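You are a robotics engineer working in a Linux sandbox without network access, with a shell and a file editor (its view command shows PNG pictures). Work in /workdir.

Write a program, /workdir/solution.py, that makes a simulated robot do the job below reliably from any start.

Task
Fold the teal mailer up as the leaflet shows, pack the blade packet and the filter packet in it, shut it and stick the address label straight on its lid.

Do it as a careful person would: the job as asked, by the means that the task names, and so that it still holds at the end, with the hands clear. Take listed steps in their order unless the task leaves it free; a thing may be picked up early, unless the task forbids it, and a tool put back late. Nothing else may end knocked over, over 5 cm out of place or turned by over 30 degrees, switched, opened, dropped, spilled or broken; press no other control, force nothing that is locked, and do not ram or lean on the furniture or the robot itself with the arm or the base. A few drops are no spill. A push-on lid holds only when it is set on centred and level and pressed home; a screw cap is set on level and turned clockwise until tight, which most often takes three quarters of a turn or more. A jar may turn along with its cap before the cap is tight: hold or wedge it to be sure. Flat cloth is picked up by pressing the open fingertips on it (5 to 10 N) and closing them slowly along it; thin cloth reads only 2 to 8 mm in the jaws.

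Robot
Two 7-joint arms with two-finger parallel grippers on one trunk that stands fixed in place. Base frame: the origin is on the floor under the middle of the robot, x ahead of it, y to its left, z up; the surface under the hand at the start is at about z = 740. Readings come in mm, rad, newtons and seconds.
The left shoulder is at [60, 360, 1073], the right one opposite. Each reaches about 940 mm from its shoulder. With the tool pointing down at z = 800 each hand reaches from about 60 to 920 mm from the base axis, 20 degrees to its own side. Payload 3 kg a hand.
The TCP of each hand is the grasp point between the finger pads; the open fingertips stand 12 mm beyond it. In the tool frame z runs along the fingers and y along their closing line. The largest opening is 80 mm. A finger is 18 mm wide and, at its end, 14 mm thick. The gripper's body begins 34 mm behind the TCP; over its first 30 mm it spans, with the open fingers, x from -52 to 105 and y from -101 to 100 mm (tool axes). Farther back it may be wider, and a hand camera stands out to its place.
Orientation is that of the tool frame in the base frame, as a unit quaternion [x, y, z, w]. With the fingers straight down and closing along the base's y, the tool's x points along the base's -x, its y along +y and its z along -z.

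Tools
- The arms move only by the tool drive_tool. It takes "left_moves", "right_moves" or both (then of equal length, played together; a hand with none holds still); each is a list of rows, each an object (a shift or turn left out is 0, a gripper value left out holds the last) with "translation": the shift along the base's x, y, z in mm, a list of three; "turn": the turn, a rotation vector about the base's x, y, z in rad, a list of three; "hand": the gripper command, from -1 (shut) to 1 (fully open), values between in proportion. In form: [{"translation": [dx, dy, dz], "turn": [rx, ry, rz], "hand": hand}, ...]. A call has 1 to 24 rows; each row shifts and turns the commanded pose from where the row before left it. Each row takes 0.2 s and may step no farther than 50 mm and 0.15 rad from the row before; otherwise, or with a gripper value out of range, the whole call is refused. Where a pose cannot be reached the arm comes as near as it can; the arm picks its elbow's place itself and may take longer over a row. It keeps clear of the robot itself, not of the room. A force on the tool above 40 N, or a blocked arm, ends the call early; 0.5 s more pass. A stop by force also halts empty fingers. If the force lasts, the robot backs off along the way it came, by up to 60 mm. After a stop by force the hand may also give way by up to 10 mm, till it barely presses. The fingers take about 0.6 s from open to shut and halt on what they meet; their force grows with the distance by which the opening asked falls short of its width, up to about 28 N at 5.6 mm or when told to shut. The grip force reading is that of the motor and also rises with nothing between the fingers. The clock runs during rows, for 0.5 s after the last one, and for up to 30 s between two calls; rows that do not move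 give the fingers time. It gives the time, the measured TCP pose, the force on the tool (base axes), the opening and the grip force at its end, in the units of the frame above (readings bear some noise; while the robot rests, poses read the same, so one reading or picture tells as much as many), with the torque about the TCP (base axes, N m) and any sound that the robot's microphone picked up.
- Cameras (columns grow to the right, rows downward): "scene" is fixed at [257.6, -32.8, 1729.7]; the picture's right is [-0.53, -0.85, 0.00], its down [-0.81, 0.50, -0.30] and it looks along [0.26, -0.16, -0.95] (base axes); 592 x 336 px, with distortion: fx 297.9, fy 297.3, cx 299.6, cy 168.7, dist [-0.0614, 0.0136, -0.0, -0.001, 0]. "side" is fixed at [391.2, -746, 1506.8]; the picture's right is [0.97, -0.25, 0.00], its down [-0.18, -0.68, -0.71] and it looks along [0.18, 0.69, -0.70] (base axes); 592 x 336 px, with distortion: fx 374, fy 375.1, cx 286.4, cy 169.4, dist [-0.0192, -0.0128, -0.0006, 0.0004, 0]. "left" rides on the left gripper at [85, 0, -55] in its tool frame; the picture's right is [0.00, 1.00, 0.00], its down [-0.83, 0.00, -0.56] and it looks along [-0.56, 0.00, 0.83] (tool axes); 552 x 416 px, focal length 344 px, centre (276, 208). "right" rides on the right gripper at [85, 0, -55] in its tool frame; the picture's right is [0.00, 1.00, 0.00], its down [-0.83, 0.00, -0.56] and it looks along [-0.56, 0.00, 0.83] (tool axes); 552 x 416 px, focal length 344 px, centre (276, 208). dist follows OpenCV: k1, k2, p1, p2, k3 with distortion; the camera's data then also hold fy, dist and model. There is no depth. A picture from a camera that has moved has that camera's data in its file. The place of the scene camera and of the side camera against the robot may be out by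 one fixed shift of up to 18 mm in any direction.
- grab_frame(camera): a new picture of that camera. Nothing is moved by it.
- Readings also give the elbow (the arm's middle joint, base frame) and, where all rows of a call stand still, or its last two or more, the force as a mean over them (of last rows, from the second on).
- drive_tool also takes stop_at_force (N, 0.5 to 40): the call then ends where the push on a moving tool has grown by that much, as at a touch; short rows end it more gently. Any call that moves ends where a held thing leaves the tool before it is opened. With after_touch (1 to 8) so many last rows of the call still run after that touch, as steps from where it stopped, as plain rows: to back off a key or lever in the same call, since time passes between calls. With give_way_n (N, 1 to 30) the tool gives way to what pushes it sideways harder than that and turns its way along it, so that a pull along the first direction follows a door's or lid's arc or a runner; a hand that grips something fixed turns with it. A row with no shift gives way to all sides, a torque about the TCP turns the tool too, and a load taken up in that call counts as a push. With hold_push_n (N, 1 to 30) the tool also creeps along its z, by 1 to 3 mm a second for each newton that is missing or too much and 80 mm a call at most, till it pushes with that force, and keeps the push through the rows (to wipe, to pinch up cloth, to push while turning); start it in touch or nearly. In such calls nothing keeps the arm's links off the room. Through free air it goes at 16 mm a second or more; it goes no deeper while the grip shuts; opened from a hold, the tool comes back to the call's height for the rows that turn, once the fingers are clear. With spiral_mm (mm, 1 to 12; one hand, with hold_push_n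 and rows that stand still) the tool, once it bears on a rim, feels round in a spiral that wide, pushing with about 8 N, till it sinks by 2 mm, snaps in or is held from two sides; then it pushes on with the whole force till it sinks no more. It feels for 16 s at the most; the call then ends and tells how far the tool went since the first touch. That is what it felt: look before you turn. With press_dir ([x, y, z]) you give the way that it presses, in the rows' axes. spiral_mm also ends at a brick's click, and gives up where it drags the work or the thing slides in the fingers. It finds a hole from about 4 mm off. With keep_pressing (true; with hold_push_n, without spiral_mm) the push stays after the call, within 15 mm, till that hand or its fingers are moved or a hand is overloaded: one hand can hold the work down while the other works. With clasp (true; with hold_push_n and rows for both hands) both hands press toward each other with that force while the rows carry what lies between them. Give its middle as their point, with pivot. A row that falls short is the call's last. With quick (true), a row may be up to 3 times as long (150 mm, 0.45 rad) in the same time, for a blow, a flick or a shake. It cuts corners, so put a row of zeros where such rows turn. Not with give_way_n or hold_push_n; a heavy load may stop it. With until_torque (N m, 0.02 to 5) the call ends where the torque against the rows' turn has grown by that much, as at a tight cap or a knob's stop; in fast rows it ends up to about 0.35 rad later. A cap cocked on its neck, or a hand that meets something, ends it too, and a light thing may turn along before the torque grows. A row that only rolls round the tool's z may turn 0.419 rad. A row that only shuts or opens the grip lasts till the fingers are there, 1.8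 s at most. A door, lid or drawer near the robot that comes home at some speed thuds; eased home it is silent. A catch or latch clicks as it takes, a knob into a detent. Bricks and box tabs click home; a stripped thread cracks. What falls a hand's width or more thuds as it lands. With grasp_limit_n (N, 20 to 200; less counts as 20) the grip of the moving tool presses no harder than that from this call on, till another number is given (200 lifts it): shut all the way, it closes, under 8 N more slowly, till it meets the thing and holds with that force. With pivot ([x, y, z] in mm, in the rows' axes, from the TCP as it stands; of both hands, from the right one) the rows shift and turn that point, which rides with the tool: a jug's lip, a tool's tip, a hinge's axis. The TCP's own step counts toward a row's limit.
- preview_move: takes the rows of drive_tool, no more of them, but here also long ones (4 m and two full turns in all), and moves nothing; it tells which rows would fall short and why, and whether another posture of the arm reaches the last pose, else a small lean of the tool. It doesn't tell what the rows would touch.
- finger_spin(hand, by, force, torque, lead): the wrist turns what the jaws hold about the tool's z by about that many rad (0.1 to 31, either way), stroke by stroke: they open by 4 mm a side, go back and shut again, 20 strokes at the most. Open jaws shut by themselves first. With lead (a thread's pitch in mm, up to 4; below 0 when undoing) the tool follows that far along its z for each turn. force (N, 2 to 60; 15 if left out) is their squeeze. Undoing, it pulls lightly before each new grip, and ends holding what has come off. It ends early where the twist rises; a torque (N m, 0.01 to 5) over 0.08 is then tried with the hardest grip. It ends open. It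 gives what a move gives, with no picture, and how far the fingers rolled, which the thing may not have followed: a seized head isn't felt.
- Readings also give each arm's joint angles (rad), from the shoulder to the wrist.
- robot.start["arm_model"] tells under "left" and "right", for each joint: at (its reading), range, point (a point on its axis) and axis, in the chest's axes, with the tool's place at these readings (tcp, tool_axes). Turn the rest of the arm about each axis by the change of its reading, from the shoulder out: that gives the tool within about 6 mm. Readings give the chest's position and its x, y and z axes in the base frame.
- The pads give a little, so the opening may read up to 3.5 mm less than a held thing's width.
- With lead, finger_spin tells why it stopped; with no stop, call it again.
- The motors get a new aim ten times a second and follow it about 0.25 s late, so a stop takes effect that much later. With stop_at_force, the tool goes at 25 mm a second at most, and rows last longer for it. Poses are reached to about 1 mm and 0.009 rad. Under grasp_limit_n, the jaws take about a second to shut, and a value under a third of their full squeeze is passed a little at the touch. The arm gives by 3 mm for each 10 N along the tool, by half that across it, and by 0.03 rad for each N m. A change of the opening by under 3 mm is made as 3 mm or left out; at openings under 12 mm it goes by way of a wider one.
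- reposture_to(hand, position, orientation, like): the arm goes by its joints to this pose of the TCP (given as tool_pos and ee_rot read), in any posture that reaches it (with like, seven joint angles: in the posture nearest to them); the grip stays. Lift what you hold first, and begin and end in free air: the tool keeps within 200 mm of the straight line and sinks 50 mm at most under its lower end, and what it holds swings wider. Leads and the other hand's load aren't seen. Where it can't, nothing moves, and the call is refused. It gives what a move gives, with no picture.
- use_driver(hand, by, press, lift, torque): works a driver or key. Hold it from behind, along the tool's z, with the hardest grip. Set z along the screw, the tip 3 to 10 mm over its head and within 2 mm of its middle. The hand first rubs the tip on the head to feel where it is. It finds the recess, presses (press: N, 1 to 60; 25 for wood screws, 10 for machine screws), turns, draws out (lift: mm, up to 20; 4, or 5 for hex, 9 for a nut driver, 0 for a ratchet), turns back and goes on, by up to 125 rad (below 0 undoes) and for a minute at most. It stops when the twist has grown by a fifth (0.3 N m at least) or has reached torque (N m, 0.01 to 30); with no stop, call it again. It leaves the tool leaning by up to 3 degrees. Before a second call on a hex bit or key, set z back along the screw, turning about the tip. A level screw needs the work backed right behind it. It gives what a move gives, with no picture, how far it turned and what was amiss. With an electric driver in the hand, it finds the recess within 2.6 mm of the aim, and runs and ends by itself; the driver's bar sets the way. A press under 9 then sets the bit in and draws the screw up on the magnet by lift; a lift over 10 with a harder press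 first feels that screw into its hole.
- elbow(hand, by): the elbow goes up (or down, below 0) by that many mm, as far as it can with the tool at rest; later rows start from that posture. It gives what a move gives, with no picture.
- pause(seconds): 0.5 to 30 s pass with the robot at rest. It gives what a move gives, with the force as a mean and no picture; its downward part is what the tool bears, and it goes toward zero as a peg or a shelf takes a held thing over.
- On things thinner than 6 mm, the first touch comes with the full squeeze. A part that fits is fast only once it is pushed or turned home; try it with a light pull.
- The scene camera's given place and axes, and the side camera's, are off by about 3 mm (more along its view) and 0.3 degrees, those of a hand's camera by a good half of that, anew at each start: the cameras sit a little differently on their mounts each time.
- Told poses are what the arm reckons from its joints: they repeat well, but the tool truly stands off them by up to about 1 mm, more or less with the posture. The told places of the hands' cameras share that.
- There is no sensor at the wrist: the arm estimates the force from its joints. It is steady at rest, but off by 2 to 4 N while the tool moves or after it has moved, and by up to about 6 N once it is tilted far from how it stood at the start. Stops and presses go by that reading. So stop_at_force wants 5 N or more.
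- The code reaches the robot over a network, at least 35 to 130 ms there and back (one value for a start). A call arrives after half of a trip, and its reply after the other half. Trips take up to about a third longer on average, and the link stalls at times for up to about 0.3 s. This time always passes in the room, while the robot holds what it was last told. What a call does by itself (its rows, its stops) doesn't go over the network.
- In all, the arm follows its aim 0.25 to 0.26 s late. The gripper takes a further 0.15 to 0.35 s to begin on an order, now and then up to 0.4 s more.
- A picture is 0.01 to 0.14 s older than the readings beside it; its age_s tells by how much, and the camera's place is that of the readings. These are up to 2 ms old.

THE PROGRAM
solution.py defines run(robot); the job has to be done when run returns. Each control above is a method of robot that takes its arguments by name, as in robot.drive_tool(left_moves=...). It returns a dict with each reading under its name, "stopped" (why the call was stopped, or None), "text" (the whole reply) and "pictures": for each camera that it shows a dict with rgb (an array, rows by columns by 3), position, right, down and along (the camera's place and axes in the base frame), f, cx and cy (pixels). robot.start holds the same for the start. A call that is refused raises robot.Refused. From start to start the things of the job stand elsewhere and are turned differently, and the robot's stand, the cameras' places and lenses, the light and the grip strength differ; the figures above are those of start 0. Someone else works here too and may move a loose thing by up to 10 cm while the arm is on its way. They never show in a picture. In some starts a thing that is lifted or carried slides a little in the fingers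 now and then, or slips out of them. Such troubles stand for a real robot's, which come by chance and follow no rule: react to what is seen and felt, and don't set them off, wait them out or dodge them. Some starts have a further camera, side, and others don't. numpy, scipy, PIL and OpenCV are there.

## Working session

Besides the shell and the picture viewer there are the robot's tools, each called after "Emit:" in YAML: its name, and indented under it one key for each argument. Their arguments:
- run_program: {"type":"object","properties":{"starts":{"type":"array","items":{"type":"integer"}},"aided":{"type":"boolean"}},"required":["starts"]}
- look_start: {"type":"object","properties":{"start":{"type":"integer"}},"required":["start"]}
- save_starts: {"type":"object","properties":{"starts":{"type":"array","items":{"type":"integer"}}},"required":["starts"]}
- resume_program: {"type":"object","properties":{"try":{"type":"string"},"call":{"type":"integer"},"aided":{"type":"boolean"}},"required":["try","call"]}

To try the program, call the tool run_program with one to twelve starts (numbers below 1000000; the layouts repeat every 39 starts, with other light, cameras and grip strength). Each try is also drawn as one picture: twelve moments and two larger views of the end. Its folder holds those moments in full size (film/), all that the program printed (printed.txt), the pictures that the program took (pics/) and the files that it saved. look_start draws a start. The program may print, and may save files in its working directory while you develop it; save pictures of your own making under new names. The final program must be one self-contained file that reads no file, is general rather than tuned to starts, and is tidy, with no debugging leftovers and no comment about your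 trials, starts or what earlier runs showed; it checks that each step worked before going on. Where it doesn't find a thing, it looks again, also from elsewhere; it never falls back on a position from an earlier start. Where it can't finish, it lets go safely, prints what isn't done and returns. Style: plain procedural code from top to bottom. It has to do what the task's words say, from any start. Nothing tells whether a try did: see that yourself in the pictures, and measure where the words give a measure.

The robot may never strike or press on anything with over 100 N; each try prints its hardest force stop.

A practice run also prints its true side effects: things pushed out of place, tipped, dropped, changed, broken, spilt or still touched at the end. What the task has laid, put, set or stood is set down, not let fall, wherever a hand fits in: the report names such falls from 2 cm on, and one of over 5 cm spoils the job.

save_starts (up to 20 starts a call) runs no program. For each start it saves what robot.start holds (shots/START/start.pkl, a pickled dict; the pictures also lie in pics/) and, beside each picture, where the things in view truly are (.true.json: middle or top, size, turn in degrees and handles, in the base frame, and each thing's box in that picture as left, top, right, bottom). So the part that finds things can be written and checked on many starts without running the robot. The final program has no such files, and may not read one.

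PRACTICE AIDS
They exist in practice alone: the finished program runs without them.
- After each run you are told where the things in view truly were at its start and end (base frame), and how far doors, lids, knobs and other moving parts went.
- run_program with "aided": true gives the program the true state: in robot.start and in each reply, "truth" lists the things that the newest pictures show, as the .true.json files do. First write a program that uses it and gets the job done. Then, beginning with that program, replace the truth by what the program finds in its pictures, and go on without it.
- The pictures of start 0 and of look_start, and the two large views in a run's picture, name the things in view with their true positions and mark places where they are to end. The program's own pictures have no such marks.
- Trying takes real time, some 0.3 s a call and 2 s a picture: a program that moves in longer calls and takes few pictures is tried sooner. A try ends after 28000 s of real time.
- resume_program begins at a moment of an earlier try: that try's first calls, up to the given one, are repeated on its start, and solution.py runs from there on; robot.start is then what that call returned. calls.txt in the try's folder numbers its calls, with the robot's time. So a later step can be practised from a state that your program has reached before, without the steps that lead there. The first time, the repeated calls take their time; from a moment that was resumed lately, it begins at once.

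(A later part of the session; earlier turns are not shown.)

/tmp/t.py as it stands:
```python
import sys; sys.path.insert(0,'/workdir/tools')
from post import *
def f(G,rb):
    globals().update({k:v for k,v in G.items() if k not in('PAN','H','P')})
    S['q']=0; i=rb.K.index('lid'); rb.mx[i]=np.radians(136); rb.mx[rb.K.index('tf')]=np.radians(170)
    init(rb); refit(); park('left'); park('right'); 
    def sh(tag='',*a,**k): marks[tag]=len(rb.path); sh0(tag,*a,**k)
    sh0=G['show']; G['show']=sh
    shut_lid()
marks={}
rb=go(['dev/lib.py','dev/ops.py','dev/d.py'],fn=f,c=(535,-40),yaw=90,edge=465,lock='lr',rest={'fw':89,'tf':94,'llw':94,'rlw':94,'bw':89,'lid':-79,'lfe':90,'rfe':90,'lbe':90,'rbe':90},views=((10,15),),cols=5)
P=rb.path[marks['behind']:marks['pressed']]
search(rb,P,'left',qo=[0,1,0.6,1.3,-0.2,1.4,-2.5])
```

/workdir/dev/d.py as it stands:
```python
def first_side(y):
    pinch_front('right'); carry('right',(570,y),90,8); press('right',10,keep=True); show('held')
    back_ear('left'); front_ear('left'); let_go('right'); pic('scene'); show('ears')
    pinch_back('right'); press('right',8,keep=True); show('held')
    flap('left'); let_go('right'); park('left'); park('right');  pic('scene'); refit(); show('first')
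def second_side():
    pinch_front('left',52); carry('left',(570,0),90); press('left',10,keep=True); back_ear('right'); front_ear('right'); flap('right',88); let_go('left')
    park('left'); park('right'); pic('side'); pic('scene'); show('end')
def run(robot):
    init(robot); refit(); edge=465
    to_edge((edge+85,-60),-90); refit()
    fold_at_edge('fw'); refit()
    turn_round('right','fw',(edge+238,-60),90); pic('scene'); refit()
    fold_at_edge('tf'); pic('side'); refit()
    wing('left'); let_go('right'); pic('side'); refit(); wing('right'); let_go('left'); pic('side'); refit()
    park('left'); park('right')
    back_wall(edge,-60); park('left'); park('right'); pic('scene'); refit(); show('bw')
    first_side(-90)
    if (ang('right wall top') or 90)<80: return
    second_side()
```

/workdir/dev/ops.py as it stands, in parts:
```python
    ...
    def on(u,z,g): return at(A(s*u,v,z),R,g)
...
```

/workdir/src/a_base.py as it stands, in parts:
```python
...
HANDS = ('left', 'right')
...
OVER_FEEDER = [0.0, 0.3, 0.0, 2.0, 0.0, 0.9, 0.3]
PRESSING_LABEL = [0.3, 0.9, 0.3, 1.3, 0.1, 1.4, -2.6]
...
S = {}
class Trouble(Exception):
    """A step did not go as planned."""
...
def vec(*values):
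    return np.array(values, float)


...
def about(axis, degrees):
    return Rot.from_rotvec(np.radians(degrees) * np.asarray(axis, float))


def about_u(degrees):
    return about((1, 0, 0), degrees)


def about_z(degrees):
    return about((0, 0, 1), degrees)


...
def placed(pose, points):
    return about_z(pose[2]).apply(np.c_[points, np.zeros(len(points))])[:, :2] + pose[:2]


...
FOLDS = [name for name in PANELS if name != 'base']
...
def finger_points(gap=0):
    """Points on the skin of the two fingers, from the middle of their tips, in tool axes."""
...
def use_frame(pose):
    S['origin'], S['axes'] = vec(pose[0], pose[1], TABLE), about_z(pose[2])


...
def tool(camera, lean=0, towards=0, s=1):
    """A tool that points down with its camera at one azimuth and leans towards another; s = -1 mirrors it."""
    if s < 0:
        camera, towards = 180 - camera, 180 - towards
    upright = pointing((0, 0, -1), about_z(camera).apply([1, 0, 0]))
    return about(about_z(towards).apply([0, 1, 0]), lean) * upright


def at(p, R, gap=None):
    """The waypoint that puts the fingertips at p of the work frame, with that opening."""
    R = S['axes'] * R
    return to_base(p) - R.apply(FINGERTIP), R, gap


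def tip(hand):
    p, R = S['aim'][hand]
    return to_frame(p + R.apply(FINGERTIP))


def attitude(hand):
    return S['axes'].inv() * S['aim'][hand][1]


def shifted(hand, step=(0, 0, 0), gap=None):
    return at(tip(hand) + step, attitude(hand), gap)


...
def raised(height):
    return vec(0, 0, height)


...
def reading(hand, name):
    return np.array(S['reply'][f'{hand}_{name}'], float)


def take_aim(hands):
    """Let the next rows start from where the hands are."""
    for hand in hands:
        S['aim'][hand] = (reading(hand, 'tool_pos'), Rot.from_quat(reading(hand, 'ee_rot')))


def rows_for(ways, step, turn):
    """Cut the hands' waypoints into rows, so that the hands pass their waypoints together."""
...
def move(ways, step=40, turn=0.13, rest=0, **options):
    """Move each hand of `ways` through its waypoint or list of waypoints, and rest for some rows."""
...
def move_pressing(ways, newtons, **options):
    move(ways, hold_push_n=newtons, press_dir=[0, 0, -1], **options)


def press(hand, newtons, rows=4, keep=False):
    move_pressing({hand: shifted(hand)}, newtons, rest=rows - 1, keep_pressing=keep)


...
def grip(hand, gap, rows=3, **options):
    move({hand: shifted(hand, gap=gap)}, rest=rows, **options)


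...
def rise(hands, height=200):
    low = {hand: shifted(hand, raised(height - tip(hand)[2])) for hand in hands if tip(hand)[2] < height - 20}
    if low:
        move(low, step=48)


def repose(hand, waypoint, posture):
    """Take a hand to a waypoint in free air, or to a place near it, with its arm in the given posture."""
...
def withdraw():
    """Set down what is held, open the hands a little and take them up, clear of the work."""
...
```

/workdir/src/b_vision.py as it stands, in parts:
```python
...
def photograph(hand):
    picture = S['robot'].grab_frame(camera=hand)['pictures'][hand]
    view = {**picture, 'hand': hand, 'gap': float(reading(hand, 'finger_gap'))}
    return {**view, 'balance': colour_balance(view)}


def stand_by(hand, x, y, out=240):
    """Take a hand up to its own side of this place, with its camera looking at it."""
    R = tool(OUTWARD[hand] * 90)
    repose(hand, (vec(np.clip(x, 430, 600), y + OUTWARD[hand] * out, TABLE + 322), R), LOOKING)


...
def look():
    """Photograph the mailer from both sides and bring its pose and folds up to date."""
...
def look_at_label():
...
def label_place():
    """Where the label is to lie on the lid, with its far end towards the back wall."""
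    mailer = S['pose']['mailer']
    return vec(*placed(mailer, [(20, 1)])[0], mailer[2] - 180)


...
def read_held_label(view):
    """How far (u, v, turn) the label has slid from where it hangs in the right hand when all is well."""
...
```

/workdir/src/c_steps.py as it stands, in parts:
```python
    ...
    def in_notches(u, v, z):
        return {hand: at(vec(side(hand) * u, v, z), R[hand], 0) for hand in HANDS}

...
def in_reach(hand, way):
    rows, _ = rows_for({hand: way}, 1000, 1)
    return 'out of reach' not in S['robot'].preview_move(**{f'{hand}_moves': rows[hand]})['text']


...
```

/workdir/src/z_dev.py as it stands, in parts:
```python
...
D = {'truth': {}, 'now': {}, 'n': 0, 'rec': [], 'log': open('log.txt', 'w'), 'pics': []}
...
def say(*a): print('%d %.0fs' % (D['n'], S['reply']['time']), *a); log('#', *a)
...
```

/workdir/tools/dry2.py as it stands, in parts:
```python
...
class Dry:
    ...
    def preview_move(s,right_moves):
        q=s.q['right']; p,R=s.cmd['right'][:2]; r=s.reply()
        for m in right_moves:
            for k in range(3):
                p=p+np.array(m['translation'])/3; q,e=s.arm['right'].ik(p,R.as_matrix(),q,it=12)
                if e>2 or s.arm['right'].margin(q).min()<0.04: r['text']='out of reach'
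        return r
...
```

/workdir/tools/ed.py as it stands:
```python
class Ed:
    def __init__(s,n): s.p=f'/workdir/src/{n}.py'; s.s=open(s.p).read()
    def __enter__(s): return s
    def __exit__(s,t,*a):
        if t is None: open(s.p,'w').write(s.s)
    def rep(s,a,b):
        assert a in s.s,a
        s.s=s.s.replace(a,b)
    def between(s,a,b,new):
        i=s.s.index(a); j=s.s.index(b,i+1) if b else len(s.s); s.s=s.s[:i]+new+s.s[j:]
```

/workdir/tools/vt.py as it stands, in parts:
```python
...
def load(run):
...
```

```bash
cd /workdir; PYTHONPATH=tools python - <<'E'
from ed import Ed
with Ed('a_base') as e:
    e.between("# Skews of the right hand","\nS = {}","""PEELING = [0.0, 0.4, 0.1, 2.3, -2.1, 0.6, 0.9]
PEELING_FROM_OUTSIDE = [-0.4, 0.4, 0.2, 2.3, 2.1, 0.6, -1.1]
LAYING_TURNED = [0.3, 0.4, 0.1, 2.3, -2.1, 0.6, -2.2]
""")
    e.rep("TABLE = 740.0\n","TABLE = 740.0\nRIGHT_SHOULDER = (60, -360)\n")
with Ed('c_steps') as e:
    e.between("def in_reach","def dab_label",'''def in_reach(hand, way):
    rows, _ = rows_for({hand: way}, 20, 1)
    return 'out of reach' not in S['robot'].preview_move(**{f'{hand}_moves': rows[hand][:24]})['text']


def come_to_label():
    """Find a skew of the right hand, across the line from its shoulder, at which its wrist can take the label.

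    Gives the hand's attitude to the label and the arm's posture for laying it on."""
    dx, dy = S['pose']['label'][:2] - RIGHT_SHOULDER
    bearing = S['pose']['label'][2] + 90 - np.degrees(np.arctan2(dy, dx))
    for skew in sorted((-30, -42, 0, 10), key=lambda skew: abs(bearing + 1.25 * skew) < 24):
        camera, peeling, laying = (0, PEELING, PEELING) if skew < 0 else (180, PEELING_FROM_OUTSIDE, LAYING_TURNED)
        R = about(about_u(-40).apply([0, 0, 1]), skew) * tool(camera, 50, -90)
        try:
            repose('right', at(vec(0, -40, 200), R), peeling)
        except Trouble:
            continue
        if in_reach('right', [at(vec(0, v, z), R) for v, z in ((-52, 90), (-52, 68), (-20, 68), (-10, 200))]):
            return R, laying
    raise Trouble('the label is out of reach')


def peel_label():
    """Pinch the end of the label that sticks out of the feeder, and peel it off upwards."""
    use_frame(look_at_label())
    R, laying = come_to_label()
    move({'right': at(vec(0, -50, 90), R, 24)}, step=20)
    move({'right': [at(vec(0, -50, 75), R), at(vec(0, -22, 75), R)]}, step=10, rest=1)
    move({'right': at(vec(0, -22, 83), R)}, step=3, rest=1)
    grip('right', 0, 6, grasp_limit_n=20)
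    S['label grip'] = R, laying
    move({'right': [at(vec(0, v, z), R) for v, z in ((-21, 87), (-20, 92), (-17, 103), (-10, 125))]}, step=2, rest=1)
    move({'right': shifted('right', raised(75))})


def lay_label():
    """Lay the label's far end on the lid, press it there and let go of the near end."""
    if not S['label grip']:
        peel_label()
    (R, laying), finger = S['label grip'], tool(90, 35, 90)
    use_frame(label_place())
    repose('left', at(vec(-30, 60, 200), finger), PRESSING_LABEL)
    repose('right', at(vec(60, -40, 220), R), laying)
    move({'right': at(vec(0, -9, 160), R), 'left': shifted('left', gap=80)}, step=30, rest=4)
    slide = read_held_label(photograph('left'))
    if slide is None:
        S['label grip'] = None
        raise Trouble('the label is not in the fingers')
    back = about_z(-slide[2])

    def righted(*p):
        return at(back.apply(vec(*p) - (*slide[:2], 0)), back * R)

    move({'right': righted(0, -9, 106), 'left': shifted('left', gap=0)}, step=10)
    move({'right': righted(0, -21, 78), 'left': at(vec(0, 30, 110), finger)}, step=4, rest=2)
    move({'left': [at(vec(0, 20, 80), finger), at(vec(0, 20, 66), finger)]}, step=8)
    press('left', 10, 6, keep=True)
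    across, S['label grip'] = attitude('right').apply([0, 7, 0]), None
    move({'right': shifted('right', across * np.sign(across[2]), 14)}, rest=4)
    move({'right': [shifted('right', (0, -30, 0)), shifted('right', (10, -60, 50))]}, step=4)
    move({'left': shifted('left', raised(20)), 'right': shifted('right', (150, 0, 110))}, step=20)
    look()


''')
    e.rep("""    move_pressing({hand: shifted(hand) for hand in hands}, 5, rest=4)
    if any(tip(hand)[2] + attitude(hand).apply(finger_points())[:, 2].min() > 2.2 for hand in hands):
""","""    def height(hand):
        return tip(hand)[2] + attitude(hand).apply(finger_points())[:, 2].min()

    move({hand: shifted(hand, raised(-2 - height(hand))) for hand in hands}, step=0.8, rest=2)
    take_aim(hands)
    if max(map(height, hands)) > 2.2:
""")
    e.rep("""    move(in_notches(132, 125, 2.5), step=20)""","""    move(in_notches(132, 125, 4), step=20, rest=1)""")
with Ed('b_vision') as e:
    e.rep("""    if match < 0.4:
        raise Trouble('the label is not in the fingers')
    return slide
""","""    return slide if match > 0.4 else None
""")
    e.rep("""from where it hangs in the right hand when all is well.""","""from where it hangs in the right hand when all is well, or None.""")
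with Ed('d_run') as e:
    e.rep("for _ in range(4):\n        if done","for _ in range(6):\n        if done")
    e.rep("""            withdraw()
            look()
            if step""","""            if S['label grip']:
                rise(HANDS)
                continue
            withdraw()
            look()
            if step""")
    e.rep("    take_aim(HANDS)\n    use_frame((0, 0, 0))","    S['label grip'] = None\n    take_aim(HANDS)\n    use_frame((0, 0, 0))")
with Ed('z_dev') as e:
    e.rep("say('held', np.round(r), 'm","say('held', r if r is None else np.round(r), 'm")
E
python - <<'E'
import pickle
L=pickle.load(open('/tmp/labs.pkl','rb'))
open('/tmp/t.py','w').write(f'''
LABS={L!r}
def run(robot):
    S.update(robot=robot, reply=robot.start, aim={{}}, pressing=set(), clicks=0, pose={{}}, hoped={{}}, folds=dict.fromkeys(FOLDS, 0.0))
    take_aim(HANDS); use_frame((0,0,0)); stand_by('left', 530, 0)
    f=open('out.txt','w')
    for k,p in LABS.items():
        S['pose']['label']=vec(*p); use_frame((0,0,0)); x,y=placed(vec(*p),[(0,45)])[0]; n=D['n']
        try:
            repose('right', at(vec(x - 90, y, 210), tool(180)), OVER_FEEDER); use_frame(p)
            R,laying=come_to_label(); q=reading('right','joint angles').round(1); m=D['n']-n
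            x,y={{0:(535,-40),1:(480,-40),2:(535,60)}}[k%3]
            S['pose']['mailer']=vec(x,y,86); use_frame(label_place()); n=D['n']
            repose('right', at(vec(60, -40, 220), R), laying)
            ok=in_reach('right',[at(vec(*w),R) for w in((0,-9,160),(0,-21,70),(0,-55,70),(10,-80,128),(160,-80,238))])
            print(k,p,m,R.apply([0,0,1]).round(1),q,D['n']-n,reading('right','joint angles').round(1),ok,file=f,flush=True)
        except Trouble as t: print(k,p,t,file=f,flush=True)
''')
E
tools/mkdev /tmp/t.py
```

```text
1835 solution.py
```

Emit:
run_program:
  starts: [9]
  aided: true

```text
start 9: the program ran to its end; ended at 356 s after 196 calls; force stops 0; side effects: none; picture: runs/060_start9/film.png
truly, at the start (base frame, mm): teal mailer middle [422.0, -48.0, 741.0], turned -100.0 degrees; blade packet middle [518.0, 233.0, 748.0], turned -61.0 degrees; teal mailer inside top [426.0, -49.0, 743.0], turned -100.0 degrees; filter packet middle [640.0, 225.0, 748.0], turned 93.0 degrees; address label middle [580.0, -327.0, 815.0], turned -100.0 degrees; label feeder middle [624.0, -336.0, 777.0], turned -100.0 degrees; teal mailer right lid wing middle [567.0, -174.0, 741.0], turned to 0.0 degrees (shut 90.0, open 0.0); teal mailer right back ear middle [483.0, -170.0, 741.0], turned to 0.0 degrees (shut 90.0, open 0.0); teal mailer right inner wall middle [390.0, -227.0, 741.0], turned to 0.0 degrees (shut 90.0, open 0.0); teal mailer right wall top middle [395.0, -196.0, 741.0], turned to 0.0 degrees (shut 90.0, open 0.0); teal mailer right outer wall middle [401.0, -164.0, 741.0], turned to -0.0 degrees (shut 90.0, open 0.0); teal mailer lid middle [584.0, -78.0, 741.0], turned to -0.0 degrees (shut 90.0,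 open 0.0); mailer leaflet middle [779.0, -90.0, 885.0], turned -90.0 degrees; teal mailer tuck flap middle [660.0, -92.0, 741.0], turned to -0.0 degrees (shut 90.0, open 0.0); teal mailer back wall middle [504.0, -63.0, 741.0], turned to -0.0 degrees (shut 90.0, open 0.0); yellow charging plug middle [524.0, 331.0, 746.0], turned -90.0 degrees
truly, at the end (base frame, mm): teal mailer middle [422.0, -48.0, 741.0], turned -100.0 degrees; blade packet middle [518.0, 233.0, 748.0], turned -61.0 degrees; teal mailer inside top [426.0, -49.0, 743.0], turned -100.0 degrees; filter packet middle [640.0, 225.0, 748.0], turned 93.0 degrees; address label middle [580.0, -327.0, 815.0], turned -100.0 degrees; teal mailer left back ear middle [522.0, 44.0, 741.0], turned to 0.0 degrees (shut 90.0, open 0.0); teal mailer left outer wall middle [443.0, 67.0, 741.0], turned to -0.0 degrees (shut 90.0, open 0.0); teal mailer left wall top middle [449.0, 99.0, 741.0], turned to 0.0 degrees (shut 90.0, open 0.0); teal mailer back wall middle [504.0, -63.0, 741.0], turned to -0.0 degrees (shut 90.0, open 0.0); teal mailer left inner wall middle [455.0, 131.0, 741.0], turned to 0.0 degrees (shut 90.0, open 0.0); teal mailer left lid wing middle [602.0, 19.0, 741.0], turned to 0.0 degrees (shut 90.0, open 0.0); teal mailer left front ear middle [362.0, 73.0, 741.0], turned to -0.0 degrees (shut 90.0, open 0.0); teal mailer lid middle [584.0, -78.0, 741.0], turned to -0.0 degrees (shut 90.0, open 0.0); teal mailer front wall middle [341.0, -33.0, 741.0], turned to 0.0 degrees (shut 90.0, open 0.0); teal mailer right back ear middle [483.0, -170.0, 741.0], turned to 0.0 degrees (shut 90.0, open 0.0); teal mailer right outer wall middle [401.0, -164.0, 741.0], turned to -0.0 degrees (shut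 90.0, open 0.0)
truly, parts that move: teal mailer right lid wing turns from 90 (shut) to 0 (open) degrees: 0 at the start, 0 to 0 on the way, 0 at the end; teal mailer right back ear turns from 90 (shut) to 0 (open) degrees: 0 at the start, 0 to 0 on the way, 0 at the end; teal mailer right inner wall turns from 90 (shut) to 0 (open) degrees: 0 at the start, 0 to 0 on the way, 0 at the end; teal mailer right wall top turns from 90 (shut) to 0 (open) degrees: 0 at the start, 0 to 0 on the way, 0 at the end; teal mailer right outer wall turns from 90 (shut) to 0 (open) degrees: -0 at the start, -0 to -0 on the way, -0 at the end; teal mailer lid turns from 90 (shut) to 0 (open) degrees: -0 at the start, -0 to -0 on the way, -0 at the end; teal mailer tuck flap turns from 90 (shut) to 0 (open) degrees: -0 at the start, -0 to -0 on the way, -0 at the end; teal mailer back wall turns from 90 (shut) to 0 (open) degrees: -0 at the start, -0 to -0 on the way, -0 at the end
```

```bash
cd /workdir; cat runs/060_start9/out.txt | sed 's/\.0,/,/g; s/  */ /g'; cat runs/060_start9/printed.txt | tail -5
```

```text
0 (644, -459, -93.0) 3 [ 0.5 0.7 -0.6] [ 0.1 0.1 -0.2 2.4 -2. 0.5 0.5] 2 [ 0.3 0.2 0.6 2.3 -1.2 1.2 0.4] True
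1 (674, -301, -92.0) 3 [ 0.5 0.7 -0.6] [ 0.5 0.2 -0.2 2.3 -1.7 0.7 0.4] 2 [-0. 0.1 1. 2.4 -1.2 1.3 0.5] True
2 (794, -359, -73.0) 3 [ 0.7 0.6 -0.5] [ 0.4 0.5 -0.4 2. -1.9 0.5 0.3] 2 [ 0.7 0.5 0.4 1.8 -1.1 1.6 0.4] True
3 (623, -409, -62.0) 3 [-0. 0.8 -0.6] [-0.2 0. 0.1 2.5 1.8 0.5 -0.7] 2 [ 0.4 -0.1 0.2 2.5 -1.7 0.5 -2.5] True
4 (603, -460, -69.0) 3 [-0. 0.8 -0.6] [-0.1 0. -0.2 2.5 1.8 0.5 -0.7] 2 [ 0.4 -0.2 0.3 2.7 -1.6 0.5 -2.5] True
5 (639, -369, -85.0) 3 [ 0.5 0.7 -0.6] [ 0.1 0.1 -0.1 2.5 -2. 0.6 0.5] 2 [ 0.6 0.4 0.5 2. -1.2 1.4 0.4] True
6 (610, -366, -86.0) 3 [ 0.5 0.7 -0.6] [ 0. -0. 0.1 2.6 -2. 0.6 0.5] 2 [ 0.3 0.2 0.6 2.3 -1.2 1.2 0.4] True
7 (589, -449, -64.0) 3 [-0. 0.8 -0.6] [-0.1 -0. -0.2 2.6 1.7 0.5 -0.7] 2 [ 0.4 -0.2 0.3 2.7 -1.6 0.5 -2.5] True
8 (546, -449, -92.0) 3 [ 0.5 0.7 -0.6] [-0.2 -0.2 0. 2.7 -2.1 0.5 0.6] 2 [ 0.4 0.4 0.7 2. -1.2 1.4 0.4] True
9 (580, -327, -100.0) 3 [ 0.5 0.7 -0.6] [ 0. -0. 0.3 2.6 -1.6 0.8 0.4] 2 [ 0.3 0.2 0.6 2.3 -1.2 1.2 0.4] True
10 (644, -366, -69.0) 3 [ 0.7 0.6 -0.5] [ 0.1 0.1 -0.1 2.5 -2.2 0.6 0.5] 2 [ 0.1 0.3 0.9 2.2 -1.1 1.6 0.5] True
11 (681, -314, -114.0) 3 [ 0.5 0.7 -0.6] [-0.3 0.4 0.7 2.1 -1.4 1.2 0.4] 2 [ 0.4 0.4 0.7 2. -1.2 1.4 0.4] True
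12 (720, -355, -81.0) 3 [ 0.5 0.7 -0.6] [ 0.3 0.3 -0.3 2.2 -2. 0.4 0.5] 2 [ 0.3 0.2 0.6 2.3 -1.2 1.2 0.4] True
13 (772, -424, -116.0) 3 [ 0.5 0.7 -0.6] [-0.2 0.5 0.3 1.9 -1.5 1. 0.2] 2 [-0. 0.1 1. 2.4 -1.2 1.3 0.5] True
14 (556, -402, -95.0) 3 [ 0.5 0.7 -0.6] [-0. -0.1 0.1 2.7 -1.9 0.7 0.5] 2 [ 0.3 0.4 0.8 2. -1.3 1.5 0.4] True
15 (736, -312, -100.0) 3 [ 0.5 0.7 -0.6] [ 0.1 0.3 0.1 2.1 -1.5 0.8 0.3] 2 [ 0.3 0.2 0.6 2.3 -1.2 1.2 0.4] True
16 (609, -414, -80.0) 3 [ 0.7 0.6 -0.5] [-0.2 0. 0.2 2.6 -2.1 0.7 0.5] 2 [ 0.1 0.3 0.9 2.2 -1.1 1.6 0.5] True
17 (675, -330, -61.0) 3 [ 0.7 0.6 -0.5] [ 0.1 0.1 0. 2.4 -2.4 0.5 0.6] 2 [ 0.7 0.5 0.4 1.8 -1.1 1.6 0.4] True
18 (693, -324, -94.0) 3 [ 0.5 0.7 -0.6] [ 0.5 0.2 -0.3 2.3 -1.6 0.7 0.4] 2 [ 0.3 0.2 0.6 2.3 -1.2 1.2 0.4] True
19 (700, -352, -98.0) 3 [ 0.5 0.7 -0.6] [ 0.4 0.2 -0.2 2.2 -1.6 0.7 0.3] 2 [-0. 0.1 1. 2.4 -1.2 1.3 0.5] True
20 (685, -400, -108.0) 3 [ 0.5 0.7 -0.6] [-0. 0.2 0.1 2.3 -1.5 0.9 0.3] 2 [ 0.5 0.4 0.6 2. -1.2 1.4 0.4] True
21 (600, -378, -93.0) 3 [ 0.5 0.7 -0.6] [-0. -0. 0.1 2.6 -1.9 0.7 0.5] 2 [ 0.3 0.2 0.6 2.3 -1.2 1.2 0.4] True
22 (725, -316, -62.0) 3 [ 0.7 0.6 -0.5] [ 0.4 0.3 -0.3 2.2 -2.3 0.5 0.5] 2 [ 0.1 0.3 1. 2.2 -1.1 1.6 0.5] True
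23 (696, -330, -90.0) 3 [ 0.5 0.7 -0.6] [ 0.4 0.2 -0.3 2.3 -1.7 0.6 0.4] 2 [ 0.6 0.4 0.5 2. -1.2 1.4 0.4] True
24 (644, -334, -117.0) 3 [ 0.5 0.7 -0.6] [-0.4 0.3 0.7 2.2 -1.4 1.2 0.4] 2 [ 0.3 0.2 0.6 2.3 -1.2 1.2 0.4] True
25 (758, -436, -58.0) 3 [-0. 0.8 -0.6] [-0.1 0.4 -0.1 2. 1.5 0.6 -0.5] 2 [ 0.5 -0.2 0.3 2.7 -1.6 0.5 -2.5] True
26 (570, -335, -83.0) 3 [ 0.5 0.7 -0.6] [ 0.2 -0.1 -0. 2.7 -2. 0.6 0.5] 2 [ 0.4 0.4 0.7 2. -1.2 1.5 0.4] True
27 (676, -344, -109.0) 3 [ 0.5 0.7 -0.6] [-0.1 0.3 0.4 2.2 -1.5 1. 0.4] 2 [ 0.2 0.2 0.7 2.3 -1.2 1.2 0.4] True
28 (558, -330, -114.0) 3 [ 0.5 0.7 -0.6] [ 0.1 0. 0.3 2.5 -1.3 1. 0.5] 2 [-0. 0.1 1. 2.4 -1.1 1.3 0.5] True
29 (458, -462, -66.0) 3 [-0. 0.8 -0.6] [-0.5 -0.4 0. 2.9 1.6 0.6 -0.8] 2 [ 0.4 0.1 0.5 2.3 -1.5 0.7 -2.6] True
30 (651, -228, -112.0) 3 [ 0.5 0.7 -0.6] [-0.2 0.4 0.8 2.1 -1.4 1.3 0.4] 2 [-0. 0.2 0.9 2.3 -1.3 1.3 0.4] True
31 (614, -404, -94.0) 3 [ 0.5 0.7 -0.6] [-0.2 0. 0.3 2.5 -1.9 0.6 0.5] 2 [-0. 0.1 1. 2.4 -1.2 1.3 0.5] True
32 (722, -279, -65.0) 3 [ 0.7 0.6 -0.5] [ 0.4 0.3 -0.2 2.2 -2.1 0.6 0.4] 2 [ 0.7 0.5 0.4 1.8 -1.1 1.6 0.4] True
33 (640, -256, -54.0) 3 [ 0.7 0.6 -0.5] [ 0.2 0.1 0. 2.5 -2.4 0.6 0.6] 2 [ 0.5 0.3 0.4 2.1 -1.1 1.5 0.4] True
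34 (656, -359, -112.0) 3 [ 0.5 0.7 -0.6] [-0.2 0.2 0.4 2.3 -1.4 1. 0.4] 2 [-0. 0.1 1. 2.4 -1.2 1.3 0.5] True
35 (574, -268, -89.0) 3 [ 0.5 0.7 -0.6] [ 0.2 -0. 0.2 2.6 -1.7 0.8 0.5] 2 [ 0.6 0.4 0.5 2. -1.2 1.4 0.4] True
36 (549, -392, -101.0) 3 [ 0.5 0.7 -0.6] [ 0. -0.1 0.1 2.7 -1.7 0.8 0.5] 2 [ 0.3 0.2 0.6 2.3 -1.2 1.2 0.4] True
37 (761, -477, -78.0) 3 [ 0.7 0.6 -0.5] [ 0.1 0.4 -0.3 2. -2.1 0.4 0.4] 2 [ 0.1 0.3 0.9 2.2 -1.1 1.6 0.5] True
38 (655, -330, -88.0) 3 [ 0.5 0.7 -0.6] [ 0.3 0.1 -0.1 2.4 -1.8 0.6 0.4] 2 [ 0.5 0.4 0.5 2. -1.2 1.4 0.4] True
```

```bash
cd /workdir; tools/mkres 059_start146 452 'def packed(name): return True'
```

```text
1826 solution.py
state of call 452
```

Emit:
resume_program:
  try: "059_start146"
  call: 452
  aided: true

```text
start 146: the program ran to its end; ended at 1081 s after 80 calls; force stops 0; side effects: none; picture: runs/061_start146/film.png
truly, at the start (base frame, mm): teal mailer middle [429.0, -145.0, 741.0], turned -70.0 degrees; blade packet middle [509.0, 182.0, 748.0], turned -150.0 degrees; teal mailer inside top [433.0, -143.0, 743.0], turned -70.0 degrees; filter packet middle [738.0, 166.0, 748.0], turned -116.0 degrees; address label middle [458.0, -462.0, 815.0], turned -66.0 degrees; yellow charging plug middle [574.0, 281.0, 746.0], turned -90.0 degrees; label feeder middle [500.0, -444.0, 777.0], turned -66.0 degrees; teal mailer left lid wing middle [550.0, 5.0, 741.0], turned to 0.0 degrees (shut 90.0, open 0.0); yellow charging plug middle [574.0, 329.0, 746.0], turned -90.0 degrees; red charging lead middle [453.0, 305.0, 743.0]; teal mailer left back ear middle [468.0, -14.0, 741.0], turned to 0.0 degrees (shut 90.0, open 0.0); teal mailer right inner wall middle [492.0, -315.0, 741.0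], turned to 0.0 degrees (shut 90.0, open 0.0); teal mailer right wall top middle [481.0, -285.0, 741.0], turned to 0.0 degrees (shut 90.0, open 0.0); teal mailer left inner wall middle [366.0, 26.0, 741.0], turned to 0.0 degrees (shut 90.0, open 0.0); yellow charging plug middle [574.0, 389.0, 746.0], turned -90.0 degrees; teal mailer tuck flap middle [656.0, -61.0, 741.0], turned to -0.0 degrees (shut 90.0, open 0.0)
truly, at the end (base frame, mm): teal mailer middle [529.0, -41.0, 741.0], turned 87.0 degrees; blade packet middle [497.0, -38.0, 751.0], turned 87.0 degrees; teal mailer inside top [525.0, -41.0, 743.0], turned 87.0 degrees; address label middle [524.0, -21.0, 799.0], turned -92.0 degrees; teal mailer left wall top middle [525.0, -126.0, 800.0], turned to 89.8 degrees (shut 90.0, open 0.0); teal mailer right wall top middle [533.0, 44.0, 800.0], turned to 89.2 degrees (shut 90.0, open 0.0); teal mailer left outer wall middle [525.0, -129.0, 771.0], turned to 89.5 degrees (shut 90.0, open 0.0); teal mailer left lid wing middle [525.0, -117.0, 776.0], turned to 91.2 degrees (shut 90.0, open 0.0); yellow charging plug middle [574.0, 281.0, 746.0], turned -90.0 degrees; label feeder middle [500.0, -444.0, 777.0], turned -66.0 degrees; teal mailer right outer wall middle [533.0, 48.0, 771.0], turned to 89.5 degrees (shut 90.0, open 0.0); teal mailer left inner wall middle [525.0, -122.0, 771.0], turned to 89.5 degrees (shut 90.0, open 0.0); teal mailer left front ear middle [556.0, -127.0, 769.0], turned to 89.5 degrees (shut 90.0, open 0.0); teal mailer right lid wing middle [532.0, 37.0, 776.0], turned to 89.0 degrees (shut 90.0, open 0.0); teal mailer left back ear middle [495.0, -124.0, 769.0], turned to 89.5 degrees (shut 90.0, open 0.0); teal mailer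 right inner wall middle [533.0, 41.0, 771.0], turned to 90.1 degrees (shut 90.0, open 0.0)
truly, parts that move: teal mailer left lid wing turns from 90 (shut) to 0 (open) degrees: 0 at the start, 0 to 155 on the way, 91.2 at the end; teal mailer left back ear turns from 90 (shut) to 0 (open) degrees: 0 at the start, -3.4 to 135.3 on the way, 89.5 at the end; teal mailer right inner wall turns from 90 (shut) to 0 (open) degrees: 0 at the start, -0.1 to 101.8 on the way, 90.1 at the end; teal mailer right wall top turns from 90 (shut) to 0 (open) degrees: 0 at the start, -0.2 to 99.1 on the way, 89.2 at the end; teal mailer left inner wall turns from 90 (shut) to 0 (open) degrees: 0 at the start, -0.1 to 104.6 on the way, 89.5 at the end; teal mailer tuck flap turns from 90 (shut) to 0 (open) degrees: -0 at the start, -17.2 to 172 on the way, 88.3 at the end; teal mailer right outer wall turns from 90 (shut) to 0 (open) degrees: -0 at the start, -1.9 to 90.4 on the way, 89.5 at the end; teal mailer right back ear turns from 90 (shut) to 0 (open) degrees: 0 at the start, -1.1 to 135.4 on the way, 89.5 at the end
457 954s run (524 -37 87) e(-28 4 2)  fr=87 ba=91 li=83 tu=88 fe+=90 be+=90 o+=89 t+=90 i+=90 w+=90 fe-=90 be-=90 o-=88 t-=90 i-=90 w-=95 
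473 992s held [-4.  2. -1.] m0.69
487 1022s lay_label (524 -38 87)    
487 1022s on lid e(-4 -1 2) m1.00
532 1081s dab_label (527 -40 87)    
The mailer is folded, packed, shut and labelled.
```

```bash
cd /workdir; tools/mkdev
```

```text
1818 solution.py
```

Emit:
run_program:
  starts: [156,161,162,163,164,166,167,168,169,171,172,173]
  aided: true

```text
start 156: the program ran to its end; ended at 97 s after 63 calls; force stops 1, the hardest at 40 N; side effects: none; picture: runs/062_start156/film.png
truly, at the start (base frame, mm): teal mailer middle [653.0, -98.0, 741.0], turned 101.0 degrees; blade packet middle [492.0, 114.0, 748.0], turned 94.0 degrees; teal mailer inside top [649.0, -98.0, 743.0], turned 101.0 degrees; filter packet middle [736.0, 183.0, 748.0], turned -141.0 degrees; address label middle [644.0, -459.0, 815.0], turned -93.0 degrees; yellow charging plug middle [624.0, 281.0, 746.0], turned -90.0 degrees; yellow charging plug middle [624.0, 329.0, 746.0], turned -90.0 degrees; yellow charging plug middle [624.0, 389.0, 746.0], turned -90.0 degrees; red charging lead middle [503.0, 305.0, 743.0]; teal mailer right inner wall middle [618.0, 81.0, 741.0], turned to 0.0 degrees (shut 90.0, open 0.0); yellow charging plug middle [624.0, 437.0, 746.0], turned -90.0 degrees; label feeder middle [689.0, -462.0, 777.0], turned -93.0 degrees; teal mailer right wall top middle [624.0, 49.0, 741.0], turned to 0.0 degrees (shut 90.0, open 0.0); red charging lead middle [503.0, 413.0, 743.0]; teal mailer left lid wing middle [510.0, -226.0, 741.0], turned to 0.0 degrees (shut 90.0, open 0.0); teal mailer left back ear middle [594.0, -220.0, 741.0], turned to 0.0 degrees (shut 90.0, open 0.0)
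truly, at the end (base frame, mm): teal mailer middle [653.0, -98.0, 741.0], turned 101.0 degrees; blade packet middle [492.0, 114.0, 748.0], turned 94.0 degrees; teal mailer inside top [649.0, -98.0, 743.0], turned 101.0 degrees; filter packet middle [736.0, 183.0, 748.0], turned -141.0 degrees; address label middle [644.0, -459.0, 815.0], turned -93.0 degrees; label feeder middle [689.0, -462.0, 777.0], turned -93.0 degrees; teal mailer left inner wall middle [688.0, -276.0, 741.0], turned to 0.0 degrees (shut 90.0, open 0.0); yellow charging plug middle [624.0, 437.0, 746.0], turned -90.0 degrees; teal mailer left back ear middle [594.0, -220.0, 741.0], turned to 0.0 degrees (shut 90.0, open 0.0); teal mailer left wall top middle [682.0, -245.0, 741.0], turned to 0.0 degrees (shut 90.0, open 0.0); yellow charging plug middle [624.0, 389.0, 746.0], turned -90.0 degrees; white data plug middle [624.0, 497.0, 746.0], turned -90.0 degrees; teal mailer left lid wing middle [510.0, -226.0, 741.0], turned to 0.0 degrees (shut 90.0, open 0.0); teal mailer left outer wall middle [676.0, -213.0, 741.0], turned to -0.0 degrees (shut 90.0, open 0.0); red charging lead middle [503.0, 413.0, 743.0]; yellow charging plug middle [624.0, 329.0, 746.0], turned -90.0 degrees
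truly, parts that move: teal mailer right inner wall turns from 90 (shut) to 0 (open) degrees: 0 at the start, 0 to 0 on the way, 0 at the end; teal mailer right wall top turns from 90 (shut) to 0 (open) degrees: 0 at the start, 0 to 0 on the way, 0 at the end; teal mailer left lid wing turns from 90 (shut) to 0 (open) degrees: 0 at the start, 0 to 0 on the way, 0 at the end; teal mailer left back ear turns from 90 (shut) to 0 (open) degrees: 0 at the start, 0 to 0 on the way, 0 at the end; teal mailer left inner wall turns from 90 (shut) to 0 (open) degrees: 0 at the start, 0 to 0 on the way, 0 at the end; teal mailer left wall top turns from 90 (shut) to 0 (open) degrees: 0 at the start, 0 to 0 on the way, 0 at the end; teal mailer left outer wall turns from 90 (shut) to 0 (open) degrees: -0 at the start, -0 to -0 on the way, -0 at the end; teal mailer back wall turns from 90 (shut) to 0 (open) degrees: -0 at the start, -0 to -0 on the way, -0 at the end
11 17s blade [776. 258.   0.] e(284 144 86) m0.64
11 17s edge 364 [652. -96. 101.] e(-1 2 0) mount [ 2.9 -1.8] [-1.5  2.4]
14 29s blade unseen m0.42
16 30s blade unseen m0.03
   ! 17 drag_clear/come_over:1404 stopped in row 3 (left hand): the force on the tool passed i 
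Trouble with making room by the blade packet: stopped in row 3 (left hand): the force on the tool passed its limit at 40 N (the readings are from after the stop); the commanded pose is now the measured one
25 42s ensure (651 -96 101)    
25 42s blade unseen m0.00
Trying from elsewhere: the blade packet is not to be seen
28 50s blade unseen m0.32
Trying from elsewhere: the blade packet is not to be seen
31 52s blade unseen m0.21
Trying from elsewhere: the blade packet is not to be seen
34 56s blade [780. 253.   0.] e(288 139 86) m0.64
37 64s blade [791. 314.  -0.] e(299 200 86) m0.59
40 67s blade [786. 251.   0.] e(294 137 86) m0.60
43 70s blade [788. 314.  -0.] e(296 200 86) m0.59
46 73s blade [787. 250.   0.] e(295 136 86) m0.60
Trouble with making room by the blade packet: the blade packet does not lie still
54 82s ensure (652 -96 101)    
54 82s blade unseen m0.00
Trying from elsewhere: the blade packet is not to be seen
57 89s blade unseen m0.30
Trying from elsewhere: the blade packet is not to be seen
60 92s blade unseen m0.23
Trying from elsewhere: the blade packet is not to be seen
63 97s blade unseen m0.38
Stopped (the blade packet is not to be seen). Not done: folding the mailer, packing it, shutting it, labelling it.

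start 161: the program ran to its end; ended at 229 s after 150 calls; force stops 7, the hardest at 40 N; side effects: none; picture: runs/062_start161/film.png
truly, at the start (base frame, mm): teal mailer middle [531.0, -42.0, 741.0], turned -83.0 degrees; blade packet middle [735.0, 276.0, 748.0], turned -159.0 degrees; teal mailer inside top [535.0, -42.0, 743.0], turned -83.0 degrees; filter packet middle [627.0, 152.0, 748.0], turned 34.0 degrees; address label middle [639.0, -369.0, 815.0], turned -85.0 degrees; label feeder middle [684.0, -365.0, 777.0], turned -85.0 degrees; teal mailer left inner wall middle [509.0, 138.0, 741.0], turned to 0.0 degrees (shut 90.0, open 0.0); teal mailer left wall top middle [513.0, 106.0, 741.0], turned to 0.0 degrees (shut 90.0, open 0.0); teal mailer right inner wall middle [552.0, -223.0, 741.0], turned to 0.0 degrees (shut 90.0, open 0.0); teal mailer left outer wall middle [517.0, 74.0, 741.0], turned to -0.0 degrees (shut 90.0, open 0.0); teal mailer right wall top middle [548.0, -191.0, 741.0], turned to 0.0 degrees (shut 90.0, open 0.0); teal mailer left back ear middle [599.0, 75.0, 741.0], turned to 0.0 degrees (shut 90.0, open 0.0); red charging lead middle [553.0, 405.0, 743.0]; teal mailer right outer wall middle [545.0, -159.0, 741.0], turned to -0.0 degrees (shut 90.0, open 0.0); teal mailer right back ear middle [625.0, -141.0, 741.0], turned to 0.0 degrees (shut 90.0, open 0.0); yellow charging plug middle [674.0, 381.0, 746.0], turned -90.0 degrees
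truly, at the end (base frame, mm): teal mailer middle [528.0, -28.0, 742.0], turned -88.0 degrees; blade packet middle [735.0, 276.0, 748.0], turned -159.0 degrees; teal mailer inside top [532.0, -28.0, 743.0], turned -88.0 degrees; filter packet middle [624.0, 217.0, 748.0], turned 0.0 degrees; address label middle [639.0, -369.0, 815.0], turned -85.0 degrees; label feeder middle [684.0, -365.0, 777.0], turned -85.0 degrees; teal mailer right inner wall middle [533.0, -210.0, 743.0], turned to 0.9 degrees (shut 90.0, open 0.0); teal mailer left inner wall middle [523.0, 153.0, 742.0], turned to 0.0 degrees (shut 90.0, open 0.0); teal mailer left wall top middle [524.0, 121.0, 742.0], turned to 0.1 degrees (shut 90.0, open 0.0); teal mailer right wall top middle [532.0, -178.0, 742.0], turned to 0.9 degrees (shut 90.0, open 0.0); teal mailer left outer wall middle [525.0, 89.0, 742.0], turned to 0.1 degrees (shut 90.0, open 0.0); teal mailer left back ear middle [607.0, 82.0, 742.0], turned to 0.0 degrees (shut 90.0, open 0.0); teal mailer right outer wall middle [531.0, -146.0, 742.0], turned to 0.1 degrees (shut 90.0, open 0.0); teal mailer right back ear middle [613.0, -135.0, 742.0], turned to 0.5 degrees (shut 90.0, open 0.0); teal mailer right front ear middle [449.0, -139.0, 742.0], turned to 1.0 degrees (shut 90.0, open 0.0); teal mailer left front ear middle [443.0, 78.0, 742.0], turned to -0.0 degrees (shut 90.0, open 0.0)
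truly, parts that move: teal mailer left inner wall turns from 90 (shut) to 0 (open) degrees: 0 at the start, -0.4 to 0 on the way, 0 at the end; teal mailer left wall top turns from 90 (shut) to 0 (open) degrees: 0 at the start, -0.3 to 0.1 on the way, 0.1 at the end; teal mailer right inner wall turns from 90 (shut) to 0 (open) degrees: 0 at the start, 0 to 1.3 on the way, 0.9 at the end; teal mailer left outer wall turns from 90 (shut) to 0 (open) degrees: -0 at the start, -0 to 0.3 on the way, 0.1 at the end; teal mailer right wall top turns from 90 (shut) to 0 (open) degrees: 0 at the start, 0 to 1.2 on the way, 0.9 at the end; teal mailer left back ear turns from 90 (shut) to 0 (open) degrees: 0 at the start, -0.1 to 0.1 on the way, 0 at the end; teal mailer right outer wall turns from 90 (shut) to 0 (open) degrees: -0 at the start, -0 to 0.8 on the way, 0.1 at the end; teal mailer right back ear turns from 90 (shut) to 0 (open) degrees: 0 at the start, 0 to 1.1 on the way, 0.5 at the end
_over_e (532 -43 -83)    
   ! 42 bring/push_flat:1066 stopped in row 3 (right hand): the force on the tool passed  
Trouble with folding the front: stopped in row 3 (right hand): the force on the tool passed its limit at 40 N (the readings are from after the stop); the commanded pose is now the measured one
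52 87s ensure (505 -59 -74)    
57 94s bring_over_e (505 -59 -74)    
   ! 62 bring/push_flat:1066 stopped in row 2 (left hand): the force on the tool passed i 
Trouble with folding the front: stopped in row 2 (left hand): the force on the tool passed its limit at 40 N (the readings are from after the stop); the commanded pose is now the measured one
72 116s ensure (495 -59 -76)    
77 123s bring_over_e (495 -58 -76)    
   ! 83 bring/push_flat:1069 stopped in row 6 (left hand): the force on the tool passed i 
Trouble with folding the front: stopped in row 6 (left hand): the force on the tool passed its limit at 40 N (the readings are from after the stop); the commanded pose is now the measured one
   ! 84 withdraw/grip:305 stopped in row 1 (left hand): the force on the tool passed i 
While backing off: stopped in row 1 (left hand): the force on the tool passed its limit at 40 N (the readings are from after the stop); the commanded pose is now the measured one
90 143s ensure (526 -42 -79)    
95 151s bring_over_e (526 -42 -79)    
   ! 101 bring/push_flat:1069 stopped in row 2 (left hand): the force on the tool passed i 
Trouble with folding the front: stopped in row 2 (left hand): the force on the tool passed its limit at 40 N (the readings are from after the stop); the commanded pose is now the measured one
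110 172s ensure (524 -40 -81)    
115 179s bring_over_e (524 -40 -81)    
   ! 120 bring/push_flat:1066 stopped in row 3 (left hand): the force on the tool passed i 
Trouble with folding the front: stopped in row 3 (left hand): the force on the tool passed its limit at 40 N (the readings are from after the stop); the commanded pose is now the measured one
129 199s ensure (524 -40 -81)    
134 206s bring_over_e (524 -40 -81)    
   ! 140 bring/push_flat:1069 stopped in row 3 (left hand): the force on the tool passed i 
Trouble with folding the front: stopped in row 3 (left hand): the force on the tool passed its limit at 40 N (the readings are from after the stop); the commanded pose is now the measured one
150 229s ensure (529 -29 -88)    
Stopped (gave up on folding the front). Not done: folding the mailer, packing it, shutting it, labelling it.

start 162: the program ran to its end; ended at 237 s after 160 calls; force stops 6, the hardest at 40 N; side effects: none; picture: runs/062_start162/film.png
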